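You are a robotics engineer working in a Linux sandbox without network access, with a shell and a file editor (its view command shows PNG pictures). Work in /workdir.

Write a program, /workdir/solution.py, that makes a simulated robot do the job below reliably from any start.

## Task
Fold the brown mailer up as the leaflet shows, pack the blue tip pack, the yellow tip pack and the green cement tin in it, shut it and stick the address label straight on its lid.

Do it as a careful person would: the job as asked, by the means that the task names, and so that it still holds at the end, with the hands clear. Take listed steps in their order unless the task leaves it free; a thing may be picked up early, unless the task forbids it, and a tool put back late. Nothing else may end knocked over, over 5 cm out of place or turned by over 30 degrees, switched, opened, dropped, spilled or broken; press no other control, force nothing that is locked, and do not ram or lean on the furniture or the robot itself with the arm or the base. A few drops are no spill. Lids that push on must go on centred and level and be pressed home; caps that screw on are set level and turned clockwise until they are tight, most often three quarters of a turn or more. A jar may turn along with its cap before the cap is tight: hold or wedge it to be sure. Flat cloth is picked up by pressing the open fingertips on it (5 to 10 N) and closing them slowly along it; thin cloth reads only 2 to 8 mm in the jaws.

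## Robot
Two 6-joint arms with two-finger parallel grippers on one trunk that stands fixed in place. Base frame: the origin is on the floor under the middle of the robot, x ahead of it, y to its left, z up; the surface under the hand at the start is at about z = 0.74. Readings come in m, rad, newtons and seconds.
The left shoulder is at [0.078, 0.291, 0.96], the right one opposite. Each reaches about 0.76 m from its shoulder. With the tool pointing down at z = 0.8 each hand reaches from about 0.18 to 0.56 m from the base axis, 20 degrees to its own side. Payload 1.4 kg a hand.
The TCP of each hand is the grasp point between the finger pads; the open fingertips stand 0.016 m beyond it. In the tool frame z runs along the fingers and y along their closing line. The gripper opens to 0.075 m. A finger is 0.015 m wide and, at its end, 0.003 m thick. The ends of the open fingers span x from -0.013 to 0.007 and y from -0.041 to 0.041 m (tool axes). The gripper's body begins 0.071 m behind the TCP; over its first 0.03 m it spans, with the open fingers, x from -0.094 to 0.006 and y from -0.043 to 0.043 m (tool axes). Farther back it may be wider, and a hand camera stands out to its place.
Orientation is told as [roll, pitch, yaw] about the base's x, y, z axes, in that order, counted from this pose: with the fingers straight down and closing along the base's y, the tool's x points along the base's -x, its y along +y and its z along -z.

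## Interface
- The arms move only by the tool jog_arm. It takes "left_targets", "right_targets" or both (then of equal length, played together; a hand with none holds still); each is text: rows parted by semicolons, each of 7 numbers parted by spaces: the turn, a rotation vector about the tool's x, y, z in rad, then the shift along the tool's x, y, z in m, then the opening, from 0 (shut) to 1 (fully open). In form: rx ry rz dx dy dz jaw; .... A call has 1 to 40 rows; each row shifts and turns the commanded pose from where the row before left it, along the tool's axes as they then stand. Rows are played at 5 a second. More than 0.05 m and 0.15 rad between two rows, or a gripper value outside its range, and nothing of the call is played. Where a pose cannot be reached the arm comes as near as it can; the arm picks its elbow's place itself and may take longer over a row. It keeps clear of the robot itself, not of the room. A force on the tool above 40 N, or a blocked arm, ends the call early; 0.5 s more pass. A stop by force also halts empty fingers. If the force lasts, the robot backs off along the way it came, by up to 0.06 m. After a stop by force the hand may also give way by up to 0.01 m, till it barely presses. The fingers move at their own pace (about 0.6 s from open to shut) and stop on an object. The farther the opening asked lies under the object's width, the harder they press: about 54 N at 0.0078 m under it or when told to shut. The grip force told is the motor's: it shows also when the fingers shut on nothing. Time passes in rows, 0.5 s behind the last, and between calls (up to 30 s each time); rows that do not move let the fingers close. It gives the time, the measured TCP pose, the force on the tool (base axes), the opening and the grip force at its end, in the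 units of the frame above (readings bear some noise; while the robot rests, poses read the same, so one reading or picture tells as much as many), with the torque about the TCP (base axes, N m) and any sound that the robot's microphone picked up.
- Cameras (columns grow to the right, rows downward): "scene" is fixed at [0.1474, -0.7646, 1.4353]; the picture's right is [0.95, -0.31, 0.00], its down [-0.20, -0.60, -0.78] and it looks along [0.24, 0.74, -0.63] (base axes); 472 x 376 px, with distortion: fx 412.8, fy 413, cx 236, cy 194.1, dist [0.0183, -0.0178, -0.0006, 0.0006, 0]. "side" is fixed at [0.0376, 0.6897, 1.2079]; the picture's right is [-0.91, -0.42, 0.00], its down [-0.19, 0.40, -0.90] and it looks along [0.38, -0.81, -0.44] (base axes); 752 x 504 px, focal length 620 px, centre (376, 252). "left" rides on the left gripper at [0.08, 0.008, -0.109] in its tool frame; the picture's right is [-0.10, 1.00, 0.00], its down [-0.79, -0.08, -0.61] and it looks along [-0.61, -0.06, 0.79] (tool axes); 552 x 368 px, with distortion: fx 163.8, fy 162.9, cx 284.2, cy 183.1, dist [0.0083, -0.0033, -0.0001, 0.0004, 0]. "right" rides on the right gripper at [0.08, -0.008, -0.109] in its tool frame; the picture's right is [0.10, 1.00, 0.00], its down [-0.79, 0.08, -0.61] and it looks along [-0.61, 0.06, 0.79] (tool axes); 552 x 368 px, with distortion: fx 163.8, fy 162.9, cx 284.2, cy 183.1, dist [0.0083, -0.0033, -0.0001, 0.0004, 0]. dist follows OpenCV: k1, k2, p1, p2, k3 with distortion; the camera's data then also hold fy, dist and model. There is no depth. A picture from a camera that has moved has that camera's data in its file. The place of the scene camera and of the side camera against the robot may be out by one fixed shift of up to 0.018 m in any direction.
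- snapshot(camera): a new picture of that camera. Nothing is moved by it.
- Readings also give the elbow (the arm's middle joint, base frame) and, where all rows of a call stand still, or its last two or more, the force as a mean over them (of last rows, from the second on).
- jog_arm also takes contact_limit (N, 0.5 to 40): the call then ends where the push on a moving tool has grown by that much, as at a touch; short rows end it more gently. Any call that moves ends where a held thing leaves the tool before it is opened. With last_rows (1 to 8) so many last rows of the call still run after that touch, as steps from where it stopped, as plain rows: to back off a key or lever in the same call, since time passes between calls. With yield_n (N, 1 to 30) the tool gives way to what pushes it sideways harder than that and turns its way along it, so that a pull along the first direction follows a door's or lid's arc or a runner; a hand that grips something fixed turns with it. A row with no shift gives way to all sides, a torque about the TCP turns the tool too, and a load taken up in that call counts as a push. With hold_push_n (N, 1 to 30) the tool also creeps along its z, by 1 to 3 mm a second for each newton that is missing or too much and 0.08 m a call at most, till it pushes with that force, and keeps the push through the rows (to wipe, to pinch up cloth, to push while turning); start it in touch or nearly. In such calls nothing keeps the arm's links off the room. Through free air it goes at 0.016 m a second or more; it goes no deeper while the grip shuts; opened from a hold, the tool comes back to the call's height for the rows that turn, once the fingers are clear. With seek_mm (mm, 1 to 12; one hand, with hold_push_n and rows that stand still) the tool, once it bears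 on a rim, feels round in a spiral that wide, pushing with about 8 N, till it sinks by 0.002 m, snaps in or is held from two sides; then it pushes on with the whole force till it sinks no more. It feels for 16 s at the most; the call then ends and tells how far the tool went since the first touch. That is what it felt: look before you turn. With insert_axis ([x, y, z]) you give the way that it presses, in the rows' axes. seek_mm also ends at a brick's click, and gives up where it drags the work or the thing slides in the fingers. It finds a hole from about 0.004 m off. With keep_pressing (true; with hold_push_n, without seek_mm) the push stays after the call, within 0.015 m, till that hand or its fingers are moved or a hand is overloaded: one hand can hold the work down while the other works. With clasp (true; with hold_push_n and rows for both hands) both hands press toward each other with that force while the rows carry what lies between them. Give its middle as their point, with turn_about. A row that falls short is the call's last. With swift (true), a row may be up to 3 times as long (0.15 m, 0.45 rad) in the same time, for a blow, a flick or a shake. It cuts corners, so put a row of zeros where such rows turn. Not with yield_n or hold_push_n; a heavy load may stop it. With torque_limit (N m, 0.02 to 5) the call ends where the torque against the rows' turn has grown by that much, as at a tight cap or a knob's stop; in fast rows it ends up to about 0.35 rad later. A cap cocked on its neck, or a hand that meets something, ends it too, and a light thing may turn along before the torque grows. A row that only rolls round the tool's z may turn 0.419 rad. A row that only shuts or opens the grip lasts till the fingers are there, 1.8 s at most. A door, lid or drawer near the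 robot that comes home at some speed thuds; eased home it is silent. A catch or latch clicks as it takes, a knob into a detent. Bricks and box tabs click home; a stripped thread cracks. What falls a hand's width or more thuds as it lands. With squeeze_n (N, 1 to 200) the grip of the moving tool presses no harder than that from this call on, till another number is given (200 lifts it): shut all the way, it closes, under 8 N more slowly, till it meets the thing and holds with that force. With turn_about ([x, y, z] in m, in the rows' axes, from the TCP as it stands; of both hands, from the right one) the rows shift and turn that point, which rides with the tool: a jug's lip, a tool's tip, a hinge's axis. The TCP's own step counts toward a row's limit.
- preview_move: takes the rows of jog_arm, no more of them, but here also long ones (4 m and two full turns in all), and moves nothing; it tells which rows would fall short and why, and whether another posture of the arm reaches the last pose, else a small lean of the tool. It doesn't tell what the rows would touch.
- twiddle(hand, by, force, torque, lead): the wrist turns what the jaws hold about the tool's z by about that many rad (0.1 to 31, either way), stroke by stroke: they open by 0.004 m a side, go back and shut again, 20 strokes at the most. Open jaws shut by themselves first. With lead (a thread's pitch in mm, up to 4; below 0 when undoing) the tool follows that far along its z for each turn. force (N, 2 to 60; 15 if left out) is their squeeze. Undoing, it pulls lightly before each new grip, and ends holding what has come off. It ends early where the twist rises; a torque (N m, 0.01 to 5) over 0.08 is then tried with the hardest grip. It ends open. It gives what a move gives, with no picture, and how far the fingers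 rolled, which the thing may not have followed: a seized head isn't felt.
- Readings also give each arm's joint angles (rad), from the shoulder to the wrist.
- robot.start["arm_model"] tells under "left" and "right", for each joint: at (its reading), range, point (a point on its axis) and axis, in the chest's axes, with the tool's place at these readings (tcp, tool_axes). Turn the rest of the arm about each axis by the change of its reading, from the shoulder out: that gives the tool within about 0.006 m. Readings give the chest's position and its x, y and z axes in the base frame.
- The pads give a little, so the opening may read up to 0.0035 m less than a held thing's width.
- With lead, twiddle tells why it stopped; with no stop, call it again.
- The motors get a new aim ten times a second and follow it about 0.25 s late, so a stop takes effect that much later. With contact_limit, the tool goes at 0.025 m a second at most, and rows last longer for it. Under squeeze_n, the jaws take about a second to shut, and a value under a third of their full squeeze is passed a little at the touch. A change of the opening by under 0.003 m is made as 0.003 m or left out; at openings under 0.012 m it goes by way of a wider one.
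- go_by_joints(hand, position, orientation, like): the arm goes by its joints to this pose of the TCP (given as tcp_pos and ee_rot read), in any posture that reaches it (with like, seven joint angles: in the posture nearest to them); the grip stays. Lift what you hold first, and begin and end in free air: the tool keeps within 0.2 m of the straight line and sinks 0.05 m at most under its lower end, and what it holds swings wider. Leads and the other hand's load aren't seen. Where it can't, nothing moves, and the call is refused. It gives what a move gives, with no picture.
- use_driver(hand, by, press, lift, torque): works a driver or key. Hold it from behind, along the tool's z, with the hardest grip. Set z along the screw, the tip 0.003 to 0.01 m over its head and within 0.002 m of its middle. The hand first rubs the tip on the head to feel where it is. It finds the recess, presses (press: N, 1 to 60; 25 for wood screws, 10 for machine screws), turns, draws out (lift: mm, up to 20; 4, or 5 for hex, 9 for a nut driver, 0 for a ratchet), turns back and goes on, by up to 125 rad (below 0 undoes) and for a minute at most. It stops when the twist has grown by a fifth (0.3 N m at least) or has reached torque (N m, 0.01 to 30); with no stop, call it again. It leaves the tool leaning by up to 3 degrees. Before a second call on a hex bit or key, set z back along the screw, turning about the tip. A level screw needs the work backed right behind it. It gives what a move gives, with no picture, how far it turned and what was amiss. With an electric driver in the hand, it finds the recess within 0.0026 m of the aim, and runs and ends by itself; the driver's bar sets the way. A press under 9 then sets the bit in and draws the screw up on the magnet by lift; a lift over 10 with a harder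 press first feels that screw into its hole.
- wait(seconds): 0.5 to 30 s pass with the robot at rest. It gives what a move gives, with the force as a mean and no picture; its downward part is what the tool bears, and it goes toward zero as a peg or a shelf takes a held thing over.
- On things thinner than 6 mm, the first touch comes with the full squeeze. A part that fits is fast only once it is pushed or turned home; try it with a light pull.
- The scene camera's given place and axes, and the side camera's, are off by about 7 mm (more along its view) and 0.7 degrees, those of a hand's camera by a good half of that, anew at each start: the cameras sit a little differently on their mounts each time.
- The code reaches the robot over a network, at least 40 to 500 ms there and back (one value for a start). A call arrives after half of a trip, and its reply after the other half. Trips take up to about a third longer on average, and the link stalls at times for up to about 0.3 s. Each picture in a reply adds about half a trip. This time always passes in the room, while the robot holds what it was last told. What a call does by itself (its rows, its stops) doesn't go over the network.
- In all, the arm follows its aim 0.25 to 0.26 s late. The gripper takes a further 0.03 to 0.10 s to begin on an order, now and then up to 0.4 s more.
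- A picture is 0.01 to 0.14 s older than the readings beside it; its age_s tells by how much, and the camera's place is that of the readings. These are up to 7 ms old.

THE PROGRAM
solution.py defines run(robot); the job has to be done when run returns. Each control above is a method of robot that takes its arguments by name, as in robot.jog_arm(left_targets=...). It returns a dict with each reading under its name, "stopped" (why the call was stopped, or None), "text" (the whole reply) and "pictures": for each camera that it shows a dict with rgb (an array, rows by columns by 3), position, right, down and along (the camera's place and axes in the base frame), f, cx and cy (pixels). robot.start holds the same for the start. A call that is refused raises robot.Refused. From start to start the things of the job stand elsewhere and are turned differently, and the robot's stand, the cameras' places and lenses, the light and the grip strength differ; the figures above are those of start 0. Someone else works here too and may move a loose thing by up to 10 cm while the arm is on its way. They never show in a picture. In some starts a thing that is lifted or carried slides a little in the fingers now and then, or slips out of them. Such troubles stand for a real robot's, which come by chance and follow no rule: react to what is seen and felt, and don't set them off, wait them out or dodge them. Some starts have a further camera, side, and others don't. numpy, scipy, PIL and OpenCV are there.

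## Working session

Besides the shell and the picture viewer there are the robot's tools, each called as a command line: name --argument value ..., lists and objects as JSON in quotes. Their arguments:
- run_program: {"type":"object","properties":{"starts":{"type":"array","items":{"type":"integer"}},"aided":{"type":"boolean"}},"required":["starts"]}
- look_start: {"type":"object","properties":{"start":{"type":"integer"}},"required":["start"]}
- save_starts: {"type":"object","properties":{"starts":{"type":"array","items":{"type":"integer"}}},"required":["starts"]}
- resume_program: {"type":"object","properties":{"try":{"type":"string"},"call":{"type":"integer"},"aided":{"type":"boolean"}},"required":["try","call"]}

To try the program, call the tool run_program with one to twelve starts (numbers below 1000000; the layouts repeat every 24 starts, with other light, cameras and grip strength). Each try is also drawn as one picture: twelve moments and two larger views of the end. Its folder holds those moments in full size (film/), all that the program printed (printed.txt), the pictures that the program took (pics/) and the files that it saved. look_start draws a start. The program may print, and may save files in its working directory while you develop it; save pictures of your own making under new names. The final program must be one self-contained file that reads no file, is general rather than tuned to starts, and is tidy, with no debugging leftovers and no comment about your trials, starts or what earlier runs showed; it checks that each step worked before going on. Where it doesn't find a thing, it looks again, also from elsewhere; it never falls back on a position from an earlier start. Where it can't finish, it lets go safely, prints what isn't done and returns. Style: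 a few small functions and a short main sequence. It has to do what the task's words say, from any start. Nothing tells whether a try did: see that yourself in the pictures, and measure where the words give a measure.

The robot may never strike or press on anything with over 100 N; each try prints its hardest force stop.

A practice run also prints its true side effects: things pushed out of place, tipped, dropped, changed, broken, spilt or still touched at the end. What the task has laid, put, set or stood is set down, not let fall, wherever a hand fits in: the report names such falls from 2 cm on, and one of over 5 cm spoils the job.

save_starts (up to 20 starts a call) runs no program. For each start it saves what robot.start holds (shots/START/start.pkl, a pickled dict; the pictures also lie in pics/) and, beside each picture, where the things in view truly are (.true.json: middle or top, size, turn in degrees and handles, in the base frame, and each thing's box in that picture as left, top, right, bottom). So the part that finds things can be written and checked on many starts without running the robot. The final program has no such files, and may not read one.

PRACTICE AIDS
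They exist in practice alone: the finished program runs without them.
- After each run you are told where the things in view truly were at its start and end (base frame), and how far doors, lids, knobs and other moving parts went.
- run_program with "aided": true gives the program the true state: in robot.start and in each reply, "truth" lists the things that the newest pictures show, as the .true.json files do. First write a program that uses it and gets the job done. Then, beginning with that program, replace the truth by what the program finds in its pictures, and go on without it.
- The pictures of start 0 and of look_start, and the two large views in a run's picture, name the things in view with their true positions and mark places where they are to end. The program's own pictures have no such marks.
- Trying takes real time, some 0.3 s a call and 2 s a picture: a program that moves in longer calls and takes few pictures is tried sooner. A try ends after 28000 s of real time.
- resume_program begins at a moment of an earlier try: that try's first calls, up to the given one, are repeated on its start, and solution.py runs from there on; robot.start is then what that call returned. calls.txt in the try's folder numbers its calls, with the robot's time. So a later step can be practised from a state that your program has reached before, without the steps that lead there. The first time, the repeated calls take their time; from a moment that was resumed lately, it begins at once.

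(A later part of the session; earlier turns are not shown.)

```bash
cd /workdir && cat src/e_move.py
```

```text
# ---------------------------------------------------------------- moving

NONE = np.zeros(3)
DOWN = np.diag([-1., 1, -1])
HEEL, TOE, PALM = TIP + .006 * U, TIP - .006 * U, np.array([.006, 0, -.057])
OTHER = {'left': 'right', 'right': 'left'}
FINGERS = np.flatnonzero(HAND[:, 2] > -.045)
TIPS = np.flatnonzero(HAND[:, 2] > -.01)
Option = namedtuple('Option', 'index grade cost true told margins')


class Failed(Exception):
    """A step did not work out."""


class Aim:
    """Where a point of a hand is to be in the mailer's frame, and the force it is to exert there.
    With finger -1 or 1, the point rides on that finger."""

    def __init__(self, p, R, jaw=0., force=NONE, point=TIP, finger=0):
        self.p, self.R, self.jaw, self.force = np.array(p, float), R, jaw, np.array(force, float)
        self.point, self.finger = point, finger

    @property
    def spot(self):
        return self.point + V * self.finger * self.jaw / 2

    @property
    def tcp(self):
        return self.p - self.R @ self.spot

    def but(self, **changes):
        return Aim(**{**vars(self), **changes})

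    def by(self, shift, **changes):
        return self.but(p=self.p + shift, **changes)

    def on(self, point, finger=0):
        """The same pose, told by another point of the hand."""
        same = self.but(point=point, finger=finger)
        return same.by(self.tcp - same.tcp)

    def moved(self, R, t):
        return self.but(p=R @ self.p + t, R=R @ self.R, force=R @ self.force)

    def turned(self, point, axis, degrees):
        R = turn(axis, degrees)
        return self.moved(R, point - R @ point)

    def toward(self, end, step, push):
        """Aims on the straight way to another one, at most a step and a change of force apart."""
        start = self.on(end.point, end.finger)
        spin = log(start.R.T @ end.R)
        n = int(max(norm(end.p - start.p) / step, norm(spin) / .1, norm(end.force - start.force) / push,
                    abs(end.jaw - start.jaw) / .02) - 1e-6) + 1
        return [Aim(start.p + (end.p - start.p) * k, start.R @ exp(spin * k), start.jaw + (end.jaw - start.jaw) * k,
                    start.force + (end.force - start.force) * k, end.point, end.finger) for k in np.arange(1, n + 1) / n]


def stepped(start, way):
    """The poses from a start along a way, each within one row of the one before."""
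    poses = [start]
    for p, R, jaw in way:
        p0, R0, _ = poses[-1]
        spin = log(R0.T @ R)
        n = int(max(norm(p - p0) / .048, norm(spin) / .145)) + 1
        poses += [(p0 + (p - p0) * k, R0 @ exp(spin * k), jaw) for k in np.arange(1, n + 1) / n]
    return poses


def row(before, after):
    (p0, R0, _), (p, R, jaw) = before, after
    return ' '.join(f'{x:.6f}' for x in (*log(R0.T @ R), *(p - p0) @ R0, min(jaw / OPEN, 1)))


def graded(margins, ample):
    """A score for margins: the worst one counts most, and none counts beyond what is ample."""
    share = np.minimum(margins / ample, 1)
    return share.min(-1) + .1 * share.mean(-1)


class Mover:
    """Drives the soft arms. It needs arms, pose (the mailer's frame), angles and blocks."""
    AMPLE = np.array([.2, .01, .01, .01, .02])

    def __init__(self, robot):
        self.robot, self.last, self.clicks = robot, robot.start, 0
        self.command, self.goal, self.wanted, self.loads = {}, {}, {}, {}

    def joints(self, hand):
        return np.array(self.last[hand + '_joint angles'])[JOINTS]

    def measured(self, hand):
        """The tool's pose as it is read, and the opening last asked for."""
        R = Rotation.from_euler('xyz', self.last[hand + '_ee_rot']).as_matrix() @ DOWN
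        return np.array(self.last[hand + '_tcp_pos']), R, self.goal[hand].jaw if hand in self.goal else OPEN

    def anchor(self, hand):
        """Tells a hand to be where it is. Rows are relative, and after a stop it is not known just where they start from."""
        with suppress(self.robot.Refused):
            self.robot.go_by_joints(hand=hand, position=self.last[hand + '_tcp_pos'], orientation=self.last[hand + '_ee_rot'],
                                    like=self.last[hand + '_joint angles'])
        self.command[hand], self.wanted[hand] = self.measured(hand), self.joints(hand)

    def resume(self, *hands):
        """Takes the aims up from where the hands are."""
        for hand in hands:
            self.anchor(hand)
            self.goal[hand] = Aim(*self.arms[hand].true(self.joints(hand))[:2], self.command[hand][2], point=NONE)

    def astray(self, hand):
        """Whether a free hand is not where it is told to be."""
        return abs(self.joints(hand) - self.arms[hand].joints(*self.command[hand][:2])).max() > .025

    def aim(self, hand):
        """The hand's last aim."""
        R, t = self.pose
        return self.goal[hand].moved(R.T, -R.T @ t)

    def felt(self, hand):
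        """The last aim as it came true: where the hand has got to and what force it exerts."""
        arm, goal, q = self.arms[hand], self.goal[hand], self.joints(hand)
        give = arm.effort(np.tile(q, (3, 1)), np.eye(3), goal.spot).T / (GAIN * FRICTION)[:, None]
        force = goal.force + np.linalg.lstsq(give, (self.wanted[hand] - q) / FRICTION, rcond=None)[0]
        tcp, R = arm.true(q, arm.effort(q, force, goal.spot))[:2]
        return goal.but(p=tcp + R @ goal.spot, R=R, force=force).moved(self.pose[0].T, -self.pose[0].T @ self.pose[1])

    def solve(self, hand, aims):
        """Readings and joint torques for aims."""
        R, t = self.pose
        tcp, axes_, force, spot = (np.array([getattr(a, k) for a in aims]) for k in ('tcp', 'R', 'force', 'spot'))
        q, effort = self.arms[hand].readings(tcp @ R.T + t, R @ axes_, force @ R.T, spot)
        return q, effort * bearable(effort)[:, None]

    def holding(self, hand):
        return self.goal[hand].force[2] < -12

    def width(self, hand):
        return self.last[hand + '_width']

    def move(self, step=.02, push=6, squeeze=None, brace=False, **ways):
        """Takes one hand or both along straight lines through their aims.
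        With brace, the hand that holds the mailer down pushes back as hard as the other one pushes."""
        paths, plans = {}, {}
        for hand, way in ways.items():
            paths[hand] = aims = [self.aim(hand)]
            for end in way if isinstance(way, list) else [way]:
                aims += aims[-1].toward(end, step, push)
            if brace and self.holding(OTHER[hand]):
                hold = self.aim(OTHER[hand])
                paths[OTHER[hand]] = [hold.but(force=[*-.8 * a.force[:2], hold.force[2]]) for a in aims]
        for hand, aims in paths.items():
            q, effort = self.solve(hand, aims)
            if self.arms[hand].slack(q[1:]).min() < -.3:
                raise Failed(f'the {hand} hand cannot reach')
            rub, commands = np.zeros(6), []
            for change, command in zip(np.diff(q, axis=0), (q + effort / GAIN)[1:]):
                rub = np.where(abs(change) > 5e-4 if hand in ways else False, np.sign(change) * FRICTION, rub)
                commands.append(command + rub)
            plans[hand] = commands, [a.jaw for a in aims[1:]], q[-1], aims[-1]
        self.play(plans, **{'squeeze_n': squeeze} if squeeze else {})

    def play(self, plans, **limits):
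        """Sends joint commands as poses of the tool."""
        ways = {}
        for hand, (commands, jaws, self.wanted[hand], end) in plans.items():
            arm, self.goal[hand] = self.arms[hand], end.moved(*self.pose)
            commands = np.clip(commands, np.maximum(arm.low + .02, [-9, -9, CRANK + .24, -9, -9, -9]), arm.high - .02)
            ways[hand] = list(zip(*arm.chain(commands)[:2], jaws))
        while ways:
            ways = self.send(ways, limits)

    def send(self, ways, limits):
        """Makes one call, and gives what is left of the ways. Card that slides out of the jaws only interrupts them."""
        ways = {hand: stepped(self.command[hand], way) for hand, way in ways.items()}
        count = max(map(len, ways.values()))
        ways = {hand: (way + way[-1:] * count)[:count] for hand, way in ways.items()}
        self.last = self.robot.jog_arm(**{hand + '_targets': ';'.join(map(row, way, way[1:41])) for hand, way in ways.items()}, **limits)
        self.clicks += self.last['text'].count('click')
        trouble = self.last['stopped'] or ('out of reach' if 'out of reach' in self.last['text'] else '')
        slipped = re.search(r'row (\d+).*left the tool', trouble)
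        if slipped and not self.loads:
            told, wanted = self.command, dict(self.wanted)
            self.command = {hand: self.measured(hand) for hand in HANDS}
            for hand in set(HANDS) - set(ways):
                self.send({hand: [told[hand]]}, limits)
            for hand in ways:
                self.anchor(hand)
            self.wanted = wanted
            return {hand: way[int(slipped[1]):] for hand, way in ways.items()}
        if trouble:
            self.resume(*HANDS)
            raise Failed(f'a move was cut short: {trouble}')
        self.command.update({hand: way[:41][-1] for hand, way in ways.items()})
        return {hand: way[41:] for hand, way in ways.items() if count > 41}

    def follow(self, hand, at, marks, limit=10, steer=.5):
        """Tracks the aims at(mark) of a fold, and learns on the way how hard the card resists."""
        ahead = lambda m: unit(at(m + .5).p - at(m - .5).p)
        along, across = 0, NONE
        for before, mark in zip(marks, marks[1:]):
            self.move(**{hand: [at(m).but(force=at(m).force + along * ahead(m) + across) for m in ((before + mark) / 2, mark)]},
                      brace=True)
            extra = self.felt(hand).force - at(mark).force
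            self.trace('step', hand, mark)
            if norm(extra) > limit:
                raise Failed('the card is jammed')
            along = extra @ ahead(mark)
            across = steer * (extra - along * ahead(mark))

    # ---- finding room for the hands

    def margins(self, hand, q, jaws, states, touch=()):
        """For readings [..., step, joint]: the margins to joint ends, table, stand, card and other things."""
        R, t = self.pose
        centres, radii = self.arms[hand].balls(q, jaws)
        local, n = (centres - t) @ R, len(HAND)
        working = np.r_[FINGERS, n + len(LINKS):len(radii)]
        card = np.full(q.shape[:-1], 1.)
        for k, state in enumerate(states):
            step = k if len(states) > 1 else slice(None)
            for name, gaps in card_gaps(local[..., step, :, :], radii, {**self.angles, **state}).items():
                card[..., step] = np.minimum(card[..., step], np.delete(gaps, working if name in touch else [], -1).min(-1))
        things = np.min([(block.gaps(centres) - radii).min(-1) for name, block in self.blocks().items() if name not in touch], 0)
        return np.stack([self.arms[hand].slack(q), np.delete(centres[..., 2] - radii, TIPS, -1).min(-1) - TABLE,
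                         (np.maximum(centres[..., :n, 0] - .17, centres[..., :n, 2] - .85) - radii[:n]).min(-1),
                         card, things], -1)

    def rank(self, hand, options, states, touch=(), keep=12, least=0):
        """The best of some options, each a cost and a list of aims: score, aims, true and commanded spheres."""
        arm, (costs, ways) = self.arms[hand], zip(*options)
        q, effort = (x.reshape(len(ways), -1, 6) for x in self.solve(hand, [a for way in ways for a in way]))
        able = np.flatnonzero(np.minimum(arm.slack(q), arm.slack(q + effort / GAIN) + .1).min(1) > least)
        if not len(able):
            raise Failed(f'the {hand} hand cannot reach')
        jaws = np.array([[a.jaw for a in way] for way in ways])
        steps = np.arange(max(len(states), q.shape[1])) % q.shape[1]
        margins = self.margins(hand, q[able][:, steps], jaws[able][:, steps], states, touch).min(1)
        grades, costs = graded(margins, self.AMPLE), np.array(costs)[able]
        return [Option(k, grades[i], costs[i], arm.balls(q[k], jaws[k]), arm.balls((q + effort / GAIN)[k], OPEN), margins[i])
                for i in np.argsort(costs - grades)[:keep] for k in [able[i]]]

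    def pair(self, first, second):
        """The indices of the two ranked options, one for each hand, that go best together."""
        def score(a, b, gap=1.):
            return min(a.grade, b.grade, 1.1 * (gap - .015) / .025) + .1 * (a.grade + b.grade) - a.cost - b.cost
        best = -np.inf, None, None
        for a, b in sorted(product(first, second), key=lambda both: -score(*both))[:8000]:
            if score(a, b) <= best[0]:
                break
            gap = gap_between(a.told, b.told).min()
            if score(a, b, gap) > best[0]:
                best = max(best, (score(a, b, min(gap, gap_between(a.true, b.true).min())), a, b), key=lambda found: found[0])
        a, b = best[1:]
        self.trace('pair', a, b)
        return a.index, b.index

    def travel(self, hand, aim):
        """Takes a hand through free air to an aim, and sees that it gets there."""
        for _ in range(2):
            if self.astray(hand):
                self.trace('astray', hand)
                self.resume(hand)
            self.route(hand, aim)
            if not self.astray(hand):
                break

    def route(self, hand, aim):
        """Goes to an aim by the joints and around what is in the way. The hand leans if it cannot reach."""
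        arm, other, (R, t) = self.arms[hand], OTHER[hand], self.pose
        across = np.cross(aim.p + (t - arm.foot) @ R, Z)
        aims = [aim.turned(aim.p, across, lean).but(force=NONE) for lean in range(0, 25, 3)]
        ends = self.solve(hand, aims)[0]
        choice = np.minimum(arm.slack(ends), -.02).argmax()
        start, end, aim = self.wanted[hand], ends[choice], aims[choice]
        if arm.slack(end) < -.2:
            raise Failed(f'the {hand} hand cannot reach')
        blocked = [self.arms[other].balls(q, OPEN) for q in (self.joints(other), self.arms[other].joints(*self.command[other][:2]))]
        random, share = np.random.default_rng(0), np.linspace(0, 1, 7)[:, None]
        for count, spread in (1, 0), (40, .3), (150, .6):
            vias = start + (end - start) * np.array([[.3], [.7]]) + spread * np.array([.6, .7, .7, 1, 1, 1]) * (
                random.normal(size=(count, 1, 6)) + .4 * random.normal(size=(count, 2, 6)))
            nodes = np.concatenate([np.tile(start, (count, 1, 1)), vias, np.tile(end, (count, 1, 1))], 1)
            q = (nodes[:, :-1, None] + np.diff(nodes, axis=1)[:, :, None] * share).reshape(count, -1, 6)
            balls = arm.balls(q, OPEN)
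            gap = np.minimum(*(gap_between(balls, b) for b in blocked)) - .01
            low = (balls[0][..., 2] - balls[1]).min(-1) - TABLE
            margins = np.dstack([self.margins(hand, q, aim.jaw, [{}]), gap, low])
            ample = np.array([.1, .03, .02, .03, .04, .03, .035])
            tips = balls[0][..., :1, :]
            need = np.minimum(*(margins[0, k] + .1 * norm(tips - tips[0, k], axis=-1) for k in (0, -1)))
            need = np.minimum(need, ample * [0, 1, 1, 1, 1, 1, 1])
            lack = np.maximum((need - margins) / np.maximum(need, ample / 3), .1).max(1)
            best = (lack.max(1) + .03 * abs(np.diff(nodes, axis=1)).max(2).sum(1)).argmin()
            if lack[best].max() < .2:
                break
        self.trace('travel', hand, count, lack[best], margins[best])
        commands = [q for a, b in zip(nodes[best], nodes[best, 1:]) for q in np.linspace(a, b, int(abs(b - a).max() / .11) + 2)[1:]]
        jaws = np.where(np.arange(len(commands)) < len(commands) // 3, self.goal[hand].jaw, aim.jaw)
        self.play({hand: (commands, jaws, end, aim)})
```

```bash
cd /workdir && cat src/f_hand.py
```

```text
# ---------------------------------------------------------------- handling

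SURVEY = [(.38, .12, .91, 15, -25, 0), (.43, .16, .87, 35, -35, 30), (.49, .06, .88, 18, 0, 40), (.36, -.04, .87, 10, 0, 90),
          (.33, .07, .88, 0, 0, -30), (.4, .03, .87, 8, 0, -90), (.47, -.06, .87, 30, 10, -40), (.36, .05, .87, 38, 30, -20)]
LOOKOUTS = [(.36, .3, .95, 35, 0, 0), (.25, .25, .95, 0, 0, 60), (.45, .2, .97, 50, 20, 0)]
LENS, FOCUS = np.array([.08, 0, -.109]), np.array([.01, 0, .1])
Load = namedtuple('Load', 'grip low high')


def pointing(out, tilt, roll):
    """Tool axes with the fingers tilted from straight down toward a level direction; unrolled, the camera is behind them."""
    return axes(out * np.sin(rad(tilt)) - Z * np.cos(rad(tilt)), -out) @ turn(Z, roll)


class Handler(Watcher):
    """Moves that all steps share."""
    keeper = None

    def hover(self, hand, x, y, z, tilt, swing=0, roll=0, jaw=OPEN):
        """Travels to a place given for the left hand, or to its mirror image for the right one."""
        (R, t), arm = self.pose, self.arms[hand]
        place = np.array([x, y * arm.side, z])
        out = turn(Z, swing * arm.side) @ unit((place - arm.foot) * [1, 1, 0])
        self.travel(hand, Aim(place, pointing(out, tilt, roll * arm.side), jaw).moved(R.T, -R.T @ t))

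    def leave(self, hand):
        """Takes a pressing hand off its work."""
        if self.goal[hand].force.any():
            slack = self.aim(hand).but(force=NONE)
            self.move(**{hand: [slack, slack.by(Z * .01), slack.by(unit(Z - slack.R[:, 2]) * .05)]})

    def park(self, *hands):
        """Puts hands up on their own sides."""
        for hand in hands:
            self.leave(hand)
            if norm(self.goal[hand].tcp - [.3, .3 * self.arms[hand].side, .97]) > .03:
                self.hover(hand, .3, .3, .97, 17, jaw=self.goal[hand].jaw)

    def approach(self, hand, aim, look=True):
        """Travels to an aim, once the other hand has made room for it, and sees that the mailer is still there."""
        other = OTHER[hand]
        there = self.arms[hand].balls(self.solve(hand, [aim])[0][0], aim.jaw)
        busy = self.goal[other].force.any() or self.goal[other].jaw == 0
        if not busy and gap_between(there, self.arms[other].balls(self.joints(other), OPEN)) < .04:
            self.park(other)
        self.leave(hand)
        self.travel(hand, aim)
        if look and self.look(hand) > .018:
            raise Failed('the mailer has moved')

    def touch_down(self, hand, aim, push=6, look=True):
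        """Comes down gently on an aim, and presses."""
        self.approach(hand, aim.by(Z * .045), look)
        self.move(**{hand: [aim.by(Z * h, force=NONE) for h in (.008, .004, .001, -.001)] + [aim.but(force=aim.force * Z)]}, push=push)

    def grasped(self, hand, low=.0008, high=.005):
        self.trace('pinch', hand)
        if not low < self.width(hand) < high:
            raise Failed(f'the {hand} hand missed its grip')

    def pinch(self, hand, aim, way=None, high=.005):
        """Comes in along the fingers, or from another way, and shuts them on card."""
        aim = aim.on(TIP).but(force=NONE, jaw=.03)
        self.approach(hand, aim.by(-aim.R[:, 2] * .055 if way is None else way))
        self.move(**{hand: [aim, aim.but(jaw=0)]}, step=.012, squeeze=200)
        self.grasped(hand, high=high)
        if norm(self.felt(hand).p - aim.p) > .016:
            raise Failed(f'the {hand} hand has run into the card')

    def let_go(self, hand, jaw=.03, back=.055, up=0.):
        aim = self.felt(hand).on(TIP).but(force=NONE)
        self.move(**{hand: [aim, aim.but(jaw=jaw), aim.by(Z * up - aim.R[:, 2] * back, jaw=jaw)]})

    def steady(self, hand):
        """Sees that a hand that holds the mailer has not slipped off it."""
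        self.trace('steady', hand)
        if self.felt(hand).p[2] < self.aim(hand).p[2] - .01:
            raise Failed(f'the {hand} hand has slipped off')

    def carries(self, hand):
        """Whether a hand still has the thing that it took."""
        if hand in self.loads and not self.loads[hand].low < self.width(hand) < self.loads[hand].high:
            self.unload(hand)
        return hand in self.loads

    def unload(self, hand):
        del self.loads[hand]
        self.arms[hand].load = np.zeros((0, 4))

    def back_off(self):
        """Frees the hands from whatever they touch but do not carry, and parks them. One that keeps the mailer in shape stays."""
        hands = [hand for hand in HANDS if hand != self.keeper]
        for hand in sorted(hands, key=self.holding):
            with suppress(Failed):
                if self.carries(hand):
                    self.move(**{hand: self.felt(hand).by(Z * .04, force=NONE)})
                elif self.felt(hand).tcp[2] < .21:
                    self.let_go(hand, np.clip(self.width(hand) + .01, .025, OPEN))
        for hand in sorted(hands, key=lambda hand: -self.felt(hand).tcp[2]):
            with suppress(Failed):
                self.park(hand)

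    def put_back(self):
        """Sets what the hands still carry down where they took it."""
        self.keeper = None
        for hand in filter(self.carries, HANDS):
            grip = self.loads[hand].grip.moved(self.pose[0].T, -self.pose[0].T @ self.pose[1])
            with suppress(Failed):
                self.approach(hand, grip.by(Z * .05), look=False)
                self.move(**{hand: grip}, step=.008)
                self.unload(hand)
        self.back_off()

    def stands(self, hand, spots, brace=NONE, height=CARD):
        """Ways for a hand to press the mailer down with both fingertips, each as hard as the soft arm may."""
        arm, (R, t) = self.arms[hand], self.pose
        costs, aims = [], []
        for (cost, spot), tilt, swing, flip in product(spots, (12, 28, 42), range(-120, 121, 30), (0, 180)):
            out = turn(Z, swing) @ unit(((t - arm.foot) @ R + [*spot, 0]) * [1, 1, 0])
            costs.append(cost)
            aims.append(Aim([*spot, height], pointing(out, tilt, flip), .03, brace - 25 * Z, TOE if flip else HEEL))
        q = self.solve(hand, aims)[0]
        forces = np.maximum(25 * np.minimum(*(bearable(arm.effort(q, R @ f - 25 * Z)) for f in (NONE, 1.3 * brace))), 13)
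        slacks = arm.slack(self.solve(hand, [aim.by(Z * .05) for aim in aims])[0])
        return [(cost + (25 - f) / 40, [aim.but(force=brace - f * Z)])
                for cost, aim, f, slack in zip(costs, aims, forces, slacks) if slack > -.05]

    def team(self, hand, options, states, touch, spots, brace=NONE):
        """Picks one of the options for a hand's work, and has the other hand hold the mailer down for it."""
        other = OTHER[hand]
        work = self.rank(hand, options, states, touch, keep=40)
        stands = self.stands(other, spots, brace)
        held = self.aim(other).but(force=brace + self.aim(other).force * Z)
        if self.holding(other):
            stands += [(cost - .25, [held]) for cost, spot in spots if norm(held.p[:2] - spot) < .015]
        choice, stand = self.pair(work, self.rank(other, stands, states, keep=400))
        if stands[stand][1][0] is not held:
            self.leave(hand)
            self.touch_down(other, stands[stand][1][0])
        return choice

    def pick(self, hand, options, states, touch, later=None):
        """Picks one of the options for a hand's work next to the other hand, which may go to a later aim meanwhile."""
        beside = [self.aim(OTHER[hand])] + [later or self.aim(OTHER[hand])] * (len(options[0][1]) - 1)
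        other = self.rank(OTHER[hand], [(0, beside)], [{}], least=-np.inf)[0]._replace(grade=1.1)
        return self.pair(self.rank(hand, options, states, touch, keep=40), [other])[0]

    def watch(self, hand, point, normal):
        """Brings a hand's camera near to a face, as squarely as the hand can get at it."""
        arm, (R, t) = self.arms[hand], self.pose
        out, options = unit((point + (t - arm.foot) @ R) * [1, 1, 0]), []
        for tilt, swing, roll in product((5, 15, 25, 35, 45), (-30, 0, 30), range(-120, 121, 30)):
            aim = Aim(point, pointing(turn(Z, swing) @ out, tilt, roll), OPEN, point=FOCUS)
            options.append((1 + unit(aim.R @ (FOCUS - LENS)) @ normal, [aim]))
        self.approach(hand, options[self.pick(hand, options, [{}], [])][1][0], look=False)

    def check(self, name, expected, least, **spans):
        """Looks whether a crease that has just been bent has stayed so."""
        self.angles[name] = expected
        self.look(*HANDS, 'scene', spans={**spans, name: (0, expected + 20)})
        if self.angles[name] < least:
            raise Failed(f'the {name} has not stayed up')

    def persist(self, step, *creases, tries=4):
        """Runs a step. If it fails, the hands back off, look at the creases in question and try again."""
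        for self.attempt in range(tries):
            try:
                return step()
            except Failed as trouble:
                if self.attempt == tries - 1:
                    raise
                print(f'Trying again, as {trouble}.')
            self.back_off()
            for _ in range(2):
                with suppress(Failed):
                    self.look(*HANDS, *self.fixed, spans={name: (0, 90 if name == 'lid' else 110) for name in creases if name not in self.locked})

    def calibrate(self):
        """Finds the flat blank, and learns the errors of arms and cameras from pictures of it."""
        self.forget()
        views = [self.view(name) for name in (*HANDS, *self.fixed)]
        self.search(views, range(-180, 180, 30))
        self.state[POSE][2] = (self.state[POSE][2] + 270) % 360 - 270
        self.unsettle(.02, 4)
        for hand in HANDS:
            self.park(OTHER[hand])
            for place in SURVEY:
                self.hover(hand, *place)
                views.append(self.view(hand))
            self.sight_fingers([view for view in views if view.name == hand])
        self.park('right')
        met = self.refine(views, (2, 1.5, 1, .5, .25, .1, 0, 0))
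        self.trace('look', views, met)
        if met < .8:
            raise Failed('the flat mailer is not to be made out')

    def locate(self, name):
        """Finds a thing with all cameras, if need be from other places."""
        hand = 'right' if name == LABEL else 'left'
        for place in LOOKOUTS:
            with suppress(Failed):
                return self.find(name, [self.view(camera) for camera in (hand, *self.fixed)])
            self.hover(hand, *place)
        self.find(name, [self.view(hand)])

    def sight(self, hand, name, closely=True):
        """Looks at a thing from near by, and sees that it is still where it was."""
        before, view = self.things[name], self.view(hand)
        self.find(name, [view, self.view('scene')], view if closely else None)
        if norm(self.things[name].centre - before.centre) > .02:
            raise Failed(f'the {name} has moved')

    def place_of(self, name):
        """A thing's middle and turn in the mailer's frame."""
        (R, t), thing = self.pose, self.things[name]
        return (thing.centre - t) @ R, thing.yaw - self.state[POSE][2]
```

```bash
cd /workdir && cat src/g_place.py
```

```text
# ---------------------------------------------------------------- making room

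MIDWAY = np.array([.395, -.01, -90])
FLOOR = np.array([(u, v, 0) for u, v in product((-.04, 0, .04), np.arange(-.05, .28, .04))])
FINGER_ROOM = [('front', (.17, -.09, 0)), ('front', (.13, -.135, 0))] + [
    (f'{side} {name}', (s * u, v, z)) for side, s in SIDES.items() for name, u, v, z in
    [('outer', .275, -.015, 0), ('outer', .275, .015, 0), ('back ear', .173, .09, 0), ('back ear', .215, .095, .06), ('wing', .23, 0, .07)]]
HANDLES = [(0, 'outer', .135, 0), (0, 'back ear', .118, .09), (0, 'front ear', .118, -.09), (.2, 'base', .07, 0), (.25, 'back', .07, .09)]


def leaning(tilt, yaw=0):
    """Tool axes with the jaws level and the fingers pointing down and ahead."""
    return turn(Z, yaw) @ turn(U, tilt) @ axes(-Z, -V)


def slanting(yaw, pitch, flip):
    """Tool axes with one finger above the other, pointing ahead and down; flip tells the camera's side."""
    return turn(Z, yaw) @ turn(U, -pitch) @ axes(V, U * flip)


def laid_at(places, points):
    """Points of the mailer when it lies at some places."""
    return np.concatenate([points @ R.T + t for R, t in starmap(placed, places)])


def lack(room, need):
    return max(1 - room / need, 0)


class Placer(Handler):
    def handles(self, name, goal, square):
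        """Ways to slide an item to a place: with two fingertips on its top or, if it is too far for that, with one."""
        (centre, yaw), (R, t) = self.place_of(name), self.pose
        out, start, end = (p * [1, 1, 0] for p in (centre - (self.arms['left'].foot - t) @ R, centre, (goal - t) @ R))
        heading, spin = deg(np.arctan2(-out[0], out[1])), (-yaw % 180 - 90) * (square and name != TIN)
        top, pull = Z * SIZES[name][2] - .008 * unit(out), 2 * unit(end - start) - 5 * Z
        stations = [(k, start + (end - start) * k) for k in np.linspace(0, 1, 5)]
        for tilt, swing, share in product((5, 20, 35), (-30, -15, 0, 15, 30), (1, .5, 0)):
            yield tilt / 300 + abs(swing) / 200 + (1 - share) * abs(spin) / 200, [
                Aim(p + top, leaning(tilt - k * square * max(tilt - 25, 0), heading + swing + k * share * spin), .022, pull, HEEL)
                for k, p in stations]
        top += Z * CARD - .004 * unit(out)
        for pitch, swing, flip in product((20, 28, 36), (-15, 0, 15), (-1, 1)):
            turns = [slanting(heading + swing, pitch + k * (60 - pitch), flip) for k, _ in stations]
            yield .4 + abs(swing) / 200 - pitch / 300, [Aim(p + top, R, .05, pull, finger=-np.sign(R[2, 1])) for (_, p), R in zip(stations, turns)]

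    def best_handle(self, name, goal, square):
        return self.rank('left', list(self.handles(name, goal, square)), [{}], [name, 'leaflet'], least=-.06, keep=1)[0]

    def shift(self, name, goal, square=False):
        """Slides an item to a place; with square, it is turned to lie fore and aft."""
        best = self.best_handle(name, goal, square)
        self.trace('pair', best, best)
        self.approach('left', list(self.handles(name, goal, square))[best.index][1][0].by(Z * .045), look=False)
        self.sight('left', name, closely=False)
        start, *way = list(self.handles(name, goal, square))[best.index][1]
        self.move(left=[start.by(Z * h, force=NONE) for h in (.008, .004, .001)] + [start.but(force=-5 * Z), start, *way], step=.015, push=3)
        self.leave('left')
        self.things[name] = self.things[name].moved(*goal[:2], self.things[name].yaw)
        self.locate(name)

    def carried_to(self, aim, place):
        """Aims that ride with the mailer from where it lies to a place."""
        R, t = self.pose
        return [aim.moved(R.T @ T, (s - t) @ R) for T, s in starmap(placed, np.linspace(self.state[POSE], place, 4))]

    def slide(self, place):
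        """Drags the mailer to a place with the fingertips of both hands on its lid if it is shut, else on its flat parts."""
        flat, options = [name for name, (R, _) in fold(self.angles).items() if R[2, 2] > .997], {}
        for hand, s in SIDES.items():
            if 'lid' in self.locked:
                stands = self.stands(hand, [(0, (s * .072, v)) for v in (-.025, 0, .025)], height=LID)
            else:
                stands = self.stands(hand, [(cost, (s * u, v)) for cost, name, u, v in HANDLES if name in flat or f'{hand} {name}' in flat])
            options[hand] = [(cost, self.carried_to(aim.but(force=-7 * Z), place)[::3]) for cost, (aim,) in stands]
        chosen = self.pair(*(self.rank(hand, options[hand], [{}], ['lid'], keep=60) for hand in HANDS))
        aims = {hand: options[hand][k][1][0] for hand, k in zip(HANDS, chosen)}
        for hand in HANDS:
            self.touch_down(hand, aims[hand], push=3)
        ways = {hand: self.carried_to(aim, place) for hand, aim in aims.items()}
        self.move(step=.01, push=3, **{hand: [b.but(force=b.force + 3 * unit(b.p - a.p)) for a, b in zip(way, way[1:])] + way[-1:]
                                       for hand, way in ways.items()})
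        self.move(**{hand: way[-1].by((way[-1].p - self.felt(hand).p) * [1, 1, 0]) for hand, way in ways.items()})
        self.state[POSE] = place
        for hand in HANDS:
            self.leave(hand)
        self.unsettle(.006, 2)
        self.look(*HANDS, 'scene')

    def take_wall(self, hand):
        """Takes a finished side wall between the fingers."""
        grip = Aim([SIDES[hand] * .095, -.01, .05], leaning(29))
        self.pinch(hand, grip, high=.016)
        return grip

    def take_ear(self, hand):
        """Pinches an ear that stands on the flat back wall."""
        grips = [Aim([SIDES[hand] * .095, .092, .028], leaning(tilt), force=-1.5 * Z) for tilt in range(10, 31, 5)]
        grip = grips[self.pick(hand, [(k / 50, [grip]) for k, grip in enumerate(grips)], [{}], [hand + ' back ear'])]
        self.pinch(hand, grip)
        return grip

    def tow(self, place):
        """Draws the mailer to a place by a finished side wall, or else by an ear."""
        hand = 'left' if self.state[POSE][1] > place[1] and ('left outer' in self.locked or not self.locked) else 'right'
        self.park(OTHER[hand])
        self.move(**{hand: self.carried_to((self.take_wall if self.locked else self.take_ear)(hand), place)}, step=.01)
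        self.state[POSE] = place
        self.let_go(hand, back=.08)
        self.unsettle(.006, 2)
        self.look(hand, 'scene')

    def bring(self, place):
        """Moves the mailer toward a place, by at most a moderate turn."""
        way = place - self.state[POSE]
        standing = 'lid' not in self.locked and min(self.angles['left outer'], self.angles['right outer']) > 20
        (self.tow if standing else self.slide)(self.state[POSE] + way / np.ceil(abs(way[2]) / 32 + .01))

    def shape(self):
        """Points all over the mailer as it is folded now, and points where the fingers will still need room."""
        solid = Solid((np.eye(3), NONE), self.angles)
        rim = apply(solid.turns[RIM_PANEL], RIM_POINT) + solid.shifts[RIM_PANEL]
        floor = FLOOR[FLOOR[:, 1] < (1 if self.angles['back'] < 30 else .05)]
        return np.vstack([rim[::2], floor]), np.array([point for name, point in FINGER_ROOM if self.angles[name] < 30])

    def crowding(self, places, sheet, fingers):
        """What it costs to move the mailer through some places and to work on it at the last one; also the items in the way."""
        points = np.vstack([laid_at(places, sheet), laid_at(places[-1:], fingers)])
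        room, feeder = {name: self.things[name].gaps(points).min() for name in ITEMS}, self.blocks()['feeder'].gaps(points)
        blocking = [name for name in ITEMS if room[name] < .003 and name not in self.stuck]
        cost = sum(.3 if name in blocking else .04 * lack(room[name], .015) + 40 * max(-room[name], 0) for name in ITEMS)
        cost += lack(feeder.min(), .01) + .5 * lack(feeder[-len(fingers):].min(), .045)
        cost += 20 * (max(points[:, 0].max() - self.depth, 0) + max(self.edge - .03 - points[:, 0].min(), 0))
        return cost, blocking

    def plan(self, fuss, sheet, fingers):
        """Chooses the working place, and the places on the way there. Gives also the items that have to make way."""
        def awkward(home):
            room = laid_at([home], fingers)
            return (fuss * abs(home - MIDWAY) @ [1, 1, .005]
                    + 50 * (max(self.edge - room[:, 0].min(), 0) + max(room[:, 1].max() - self.brink, 0)))

        def swept(path):
            return np.vstack([np.linspace(a, b, 8) for a, b in zip([here, *path], path)])
        here, crowding = self.state[POSE].copy(), partial(self.crowding, sheet=sheet, fingers=fingers)
        homes = np.array(list(product(np.arange(.395, .466, .01), np.arange(-.12, .111, .01), range(-100, -79, 5))))
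        homes = sorted(homes, key=lambda home: awkward(home) + crowding([home])[0])[:12]
        detours = list(product((-.03, 0, .03), (-.06, -.03, 0, .03), (-10, 0, 10)))
        paths = [path for home in homes for path in [[home]] + [[(here + home) / 2 + detour, home] for detour in detours]]
        path = min(paths, key=lambda path: awkward(path[-1]) + crowding(swept(path))[0] + .04 * len(path)
                   + .5 * separation(np.array([here, *path[:-1]]), np.array(path)).sum())
        return path, swept(path), crowding(swept(path))[1]

    def refuges(self, name, needed, near, square=False):
        """The places near another one to which an item can be slid, clear of some points; the best comes first."""
        def cost(goal):
            way = [item.moved(*p) for p in np.linspace([*item.centre[:2], yaw], [*goal[:2], 0 if square else yaw], 6)[1:]]
            corners = way[-1].corners()
            return (norm(goal - near) + lack(way[-1].gaps(needed).min(), .015) + .3 * lack(way[-1].gaps(others).min(), .025)
                    + lack(min(block.gaps(np.vstack([lying, others])).min() for block in way) + .01, .012)
                    + 50 * (max(self.sill - corners[:, 0].min(), 0) + max(corners[:, 1].max() - self.brink, 0) + max(goal[0] - self.depth, 0)))
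        item, lying = self.things[name], laid_at([self.state[POSE]], self.shape()[0])
        yaw = (item.yaw + 90) % 180 - 90
        others = np.vstack([thing.corners() for other, thing in self.things.items() if other != name])
        goals = near + [(dx, dy, 0) for dx, dy in product(np.arange(-.15, .151, .015), repeat=2)]
        costs = np.array([cost(goal) for goal in goals])
        return list(goals[costs.argsort()][:(costs < .7).sum()])

    def survey(self):
        """Finds the things, and notes how far the table and the free room are known to reach."""
        sheet = laid_at([self.state[POSE]], self.shape()[0])
        self.edge = sheet[:, 0].min() - .03 * self.attempt
        for name in (LABEL, *ITEMS):
            self.locate(name)
        points = np.vstack([sheet, *(self.things[name].corners() for name in ITEMS)])
        self.edge, self.brink = points[:, 0].min() - .002, points[:, 1].max() + .02
        self.sill = max(self.edge, min(points[len(sheet):, 0].min(), self.state[POSE][0] - .11))    # The blank may overhang the table.
        self.depth = max(self.depth, sheet[:, 0].max())

    def lay_out(self, fuss=2.5):
        """Slides the mailer to a working place where both hands get at it, and the items out of its way.
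        The more fuss, the more trouble is taken for the very best place."""
        self.stuck, self.fuss, (sheet, fingers) = set(), fuss, self.shape()
        for _ in range(10):
            path, places, blocking = self.plan(fuss, sheet, fingers)
            self.trace('plan', np.round(path, 3), blocking)
            self.home, needed = path[-1], np.vstack([laid_at(places[::-2], sheet), laid_at(path[-1:], fingers)])
            goals = blocking and self.refuges(blocking[0], needed, self.things[blocking[0]].centre)
            if goals and norm(goals[0] - self.things[blocking[0]].centre) > .005:
                self.shift(blocking[0], goals[0])
            elif blocking:
                self.stuck.add(blocking[0])
            elif separation(self.state[POSE], self.home) > .012:
                self.bring(path[0])
            else:
                return
        raise Failed('there is no room for the mailer')

    def settle(self, play=.025):
        """Brings the mailer back if it is off its working place; after a mishap, the items are looked for again."""
        if self.locked:
            for _ in range(4):
                if separation(self.state[POSE], self.home) > play:
                    self.bring(self.home)
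        elif self.attempt or separation(self.state[POSE], self.home) > play:
            for name in ITEMS:
                self.locate(name)
            if separation(self.state[POSE], self.home) > play or self.crowding([self.state[POSE]], *self.shape())[1]:
                self.lay_out(self.fuss)
```

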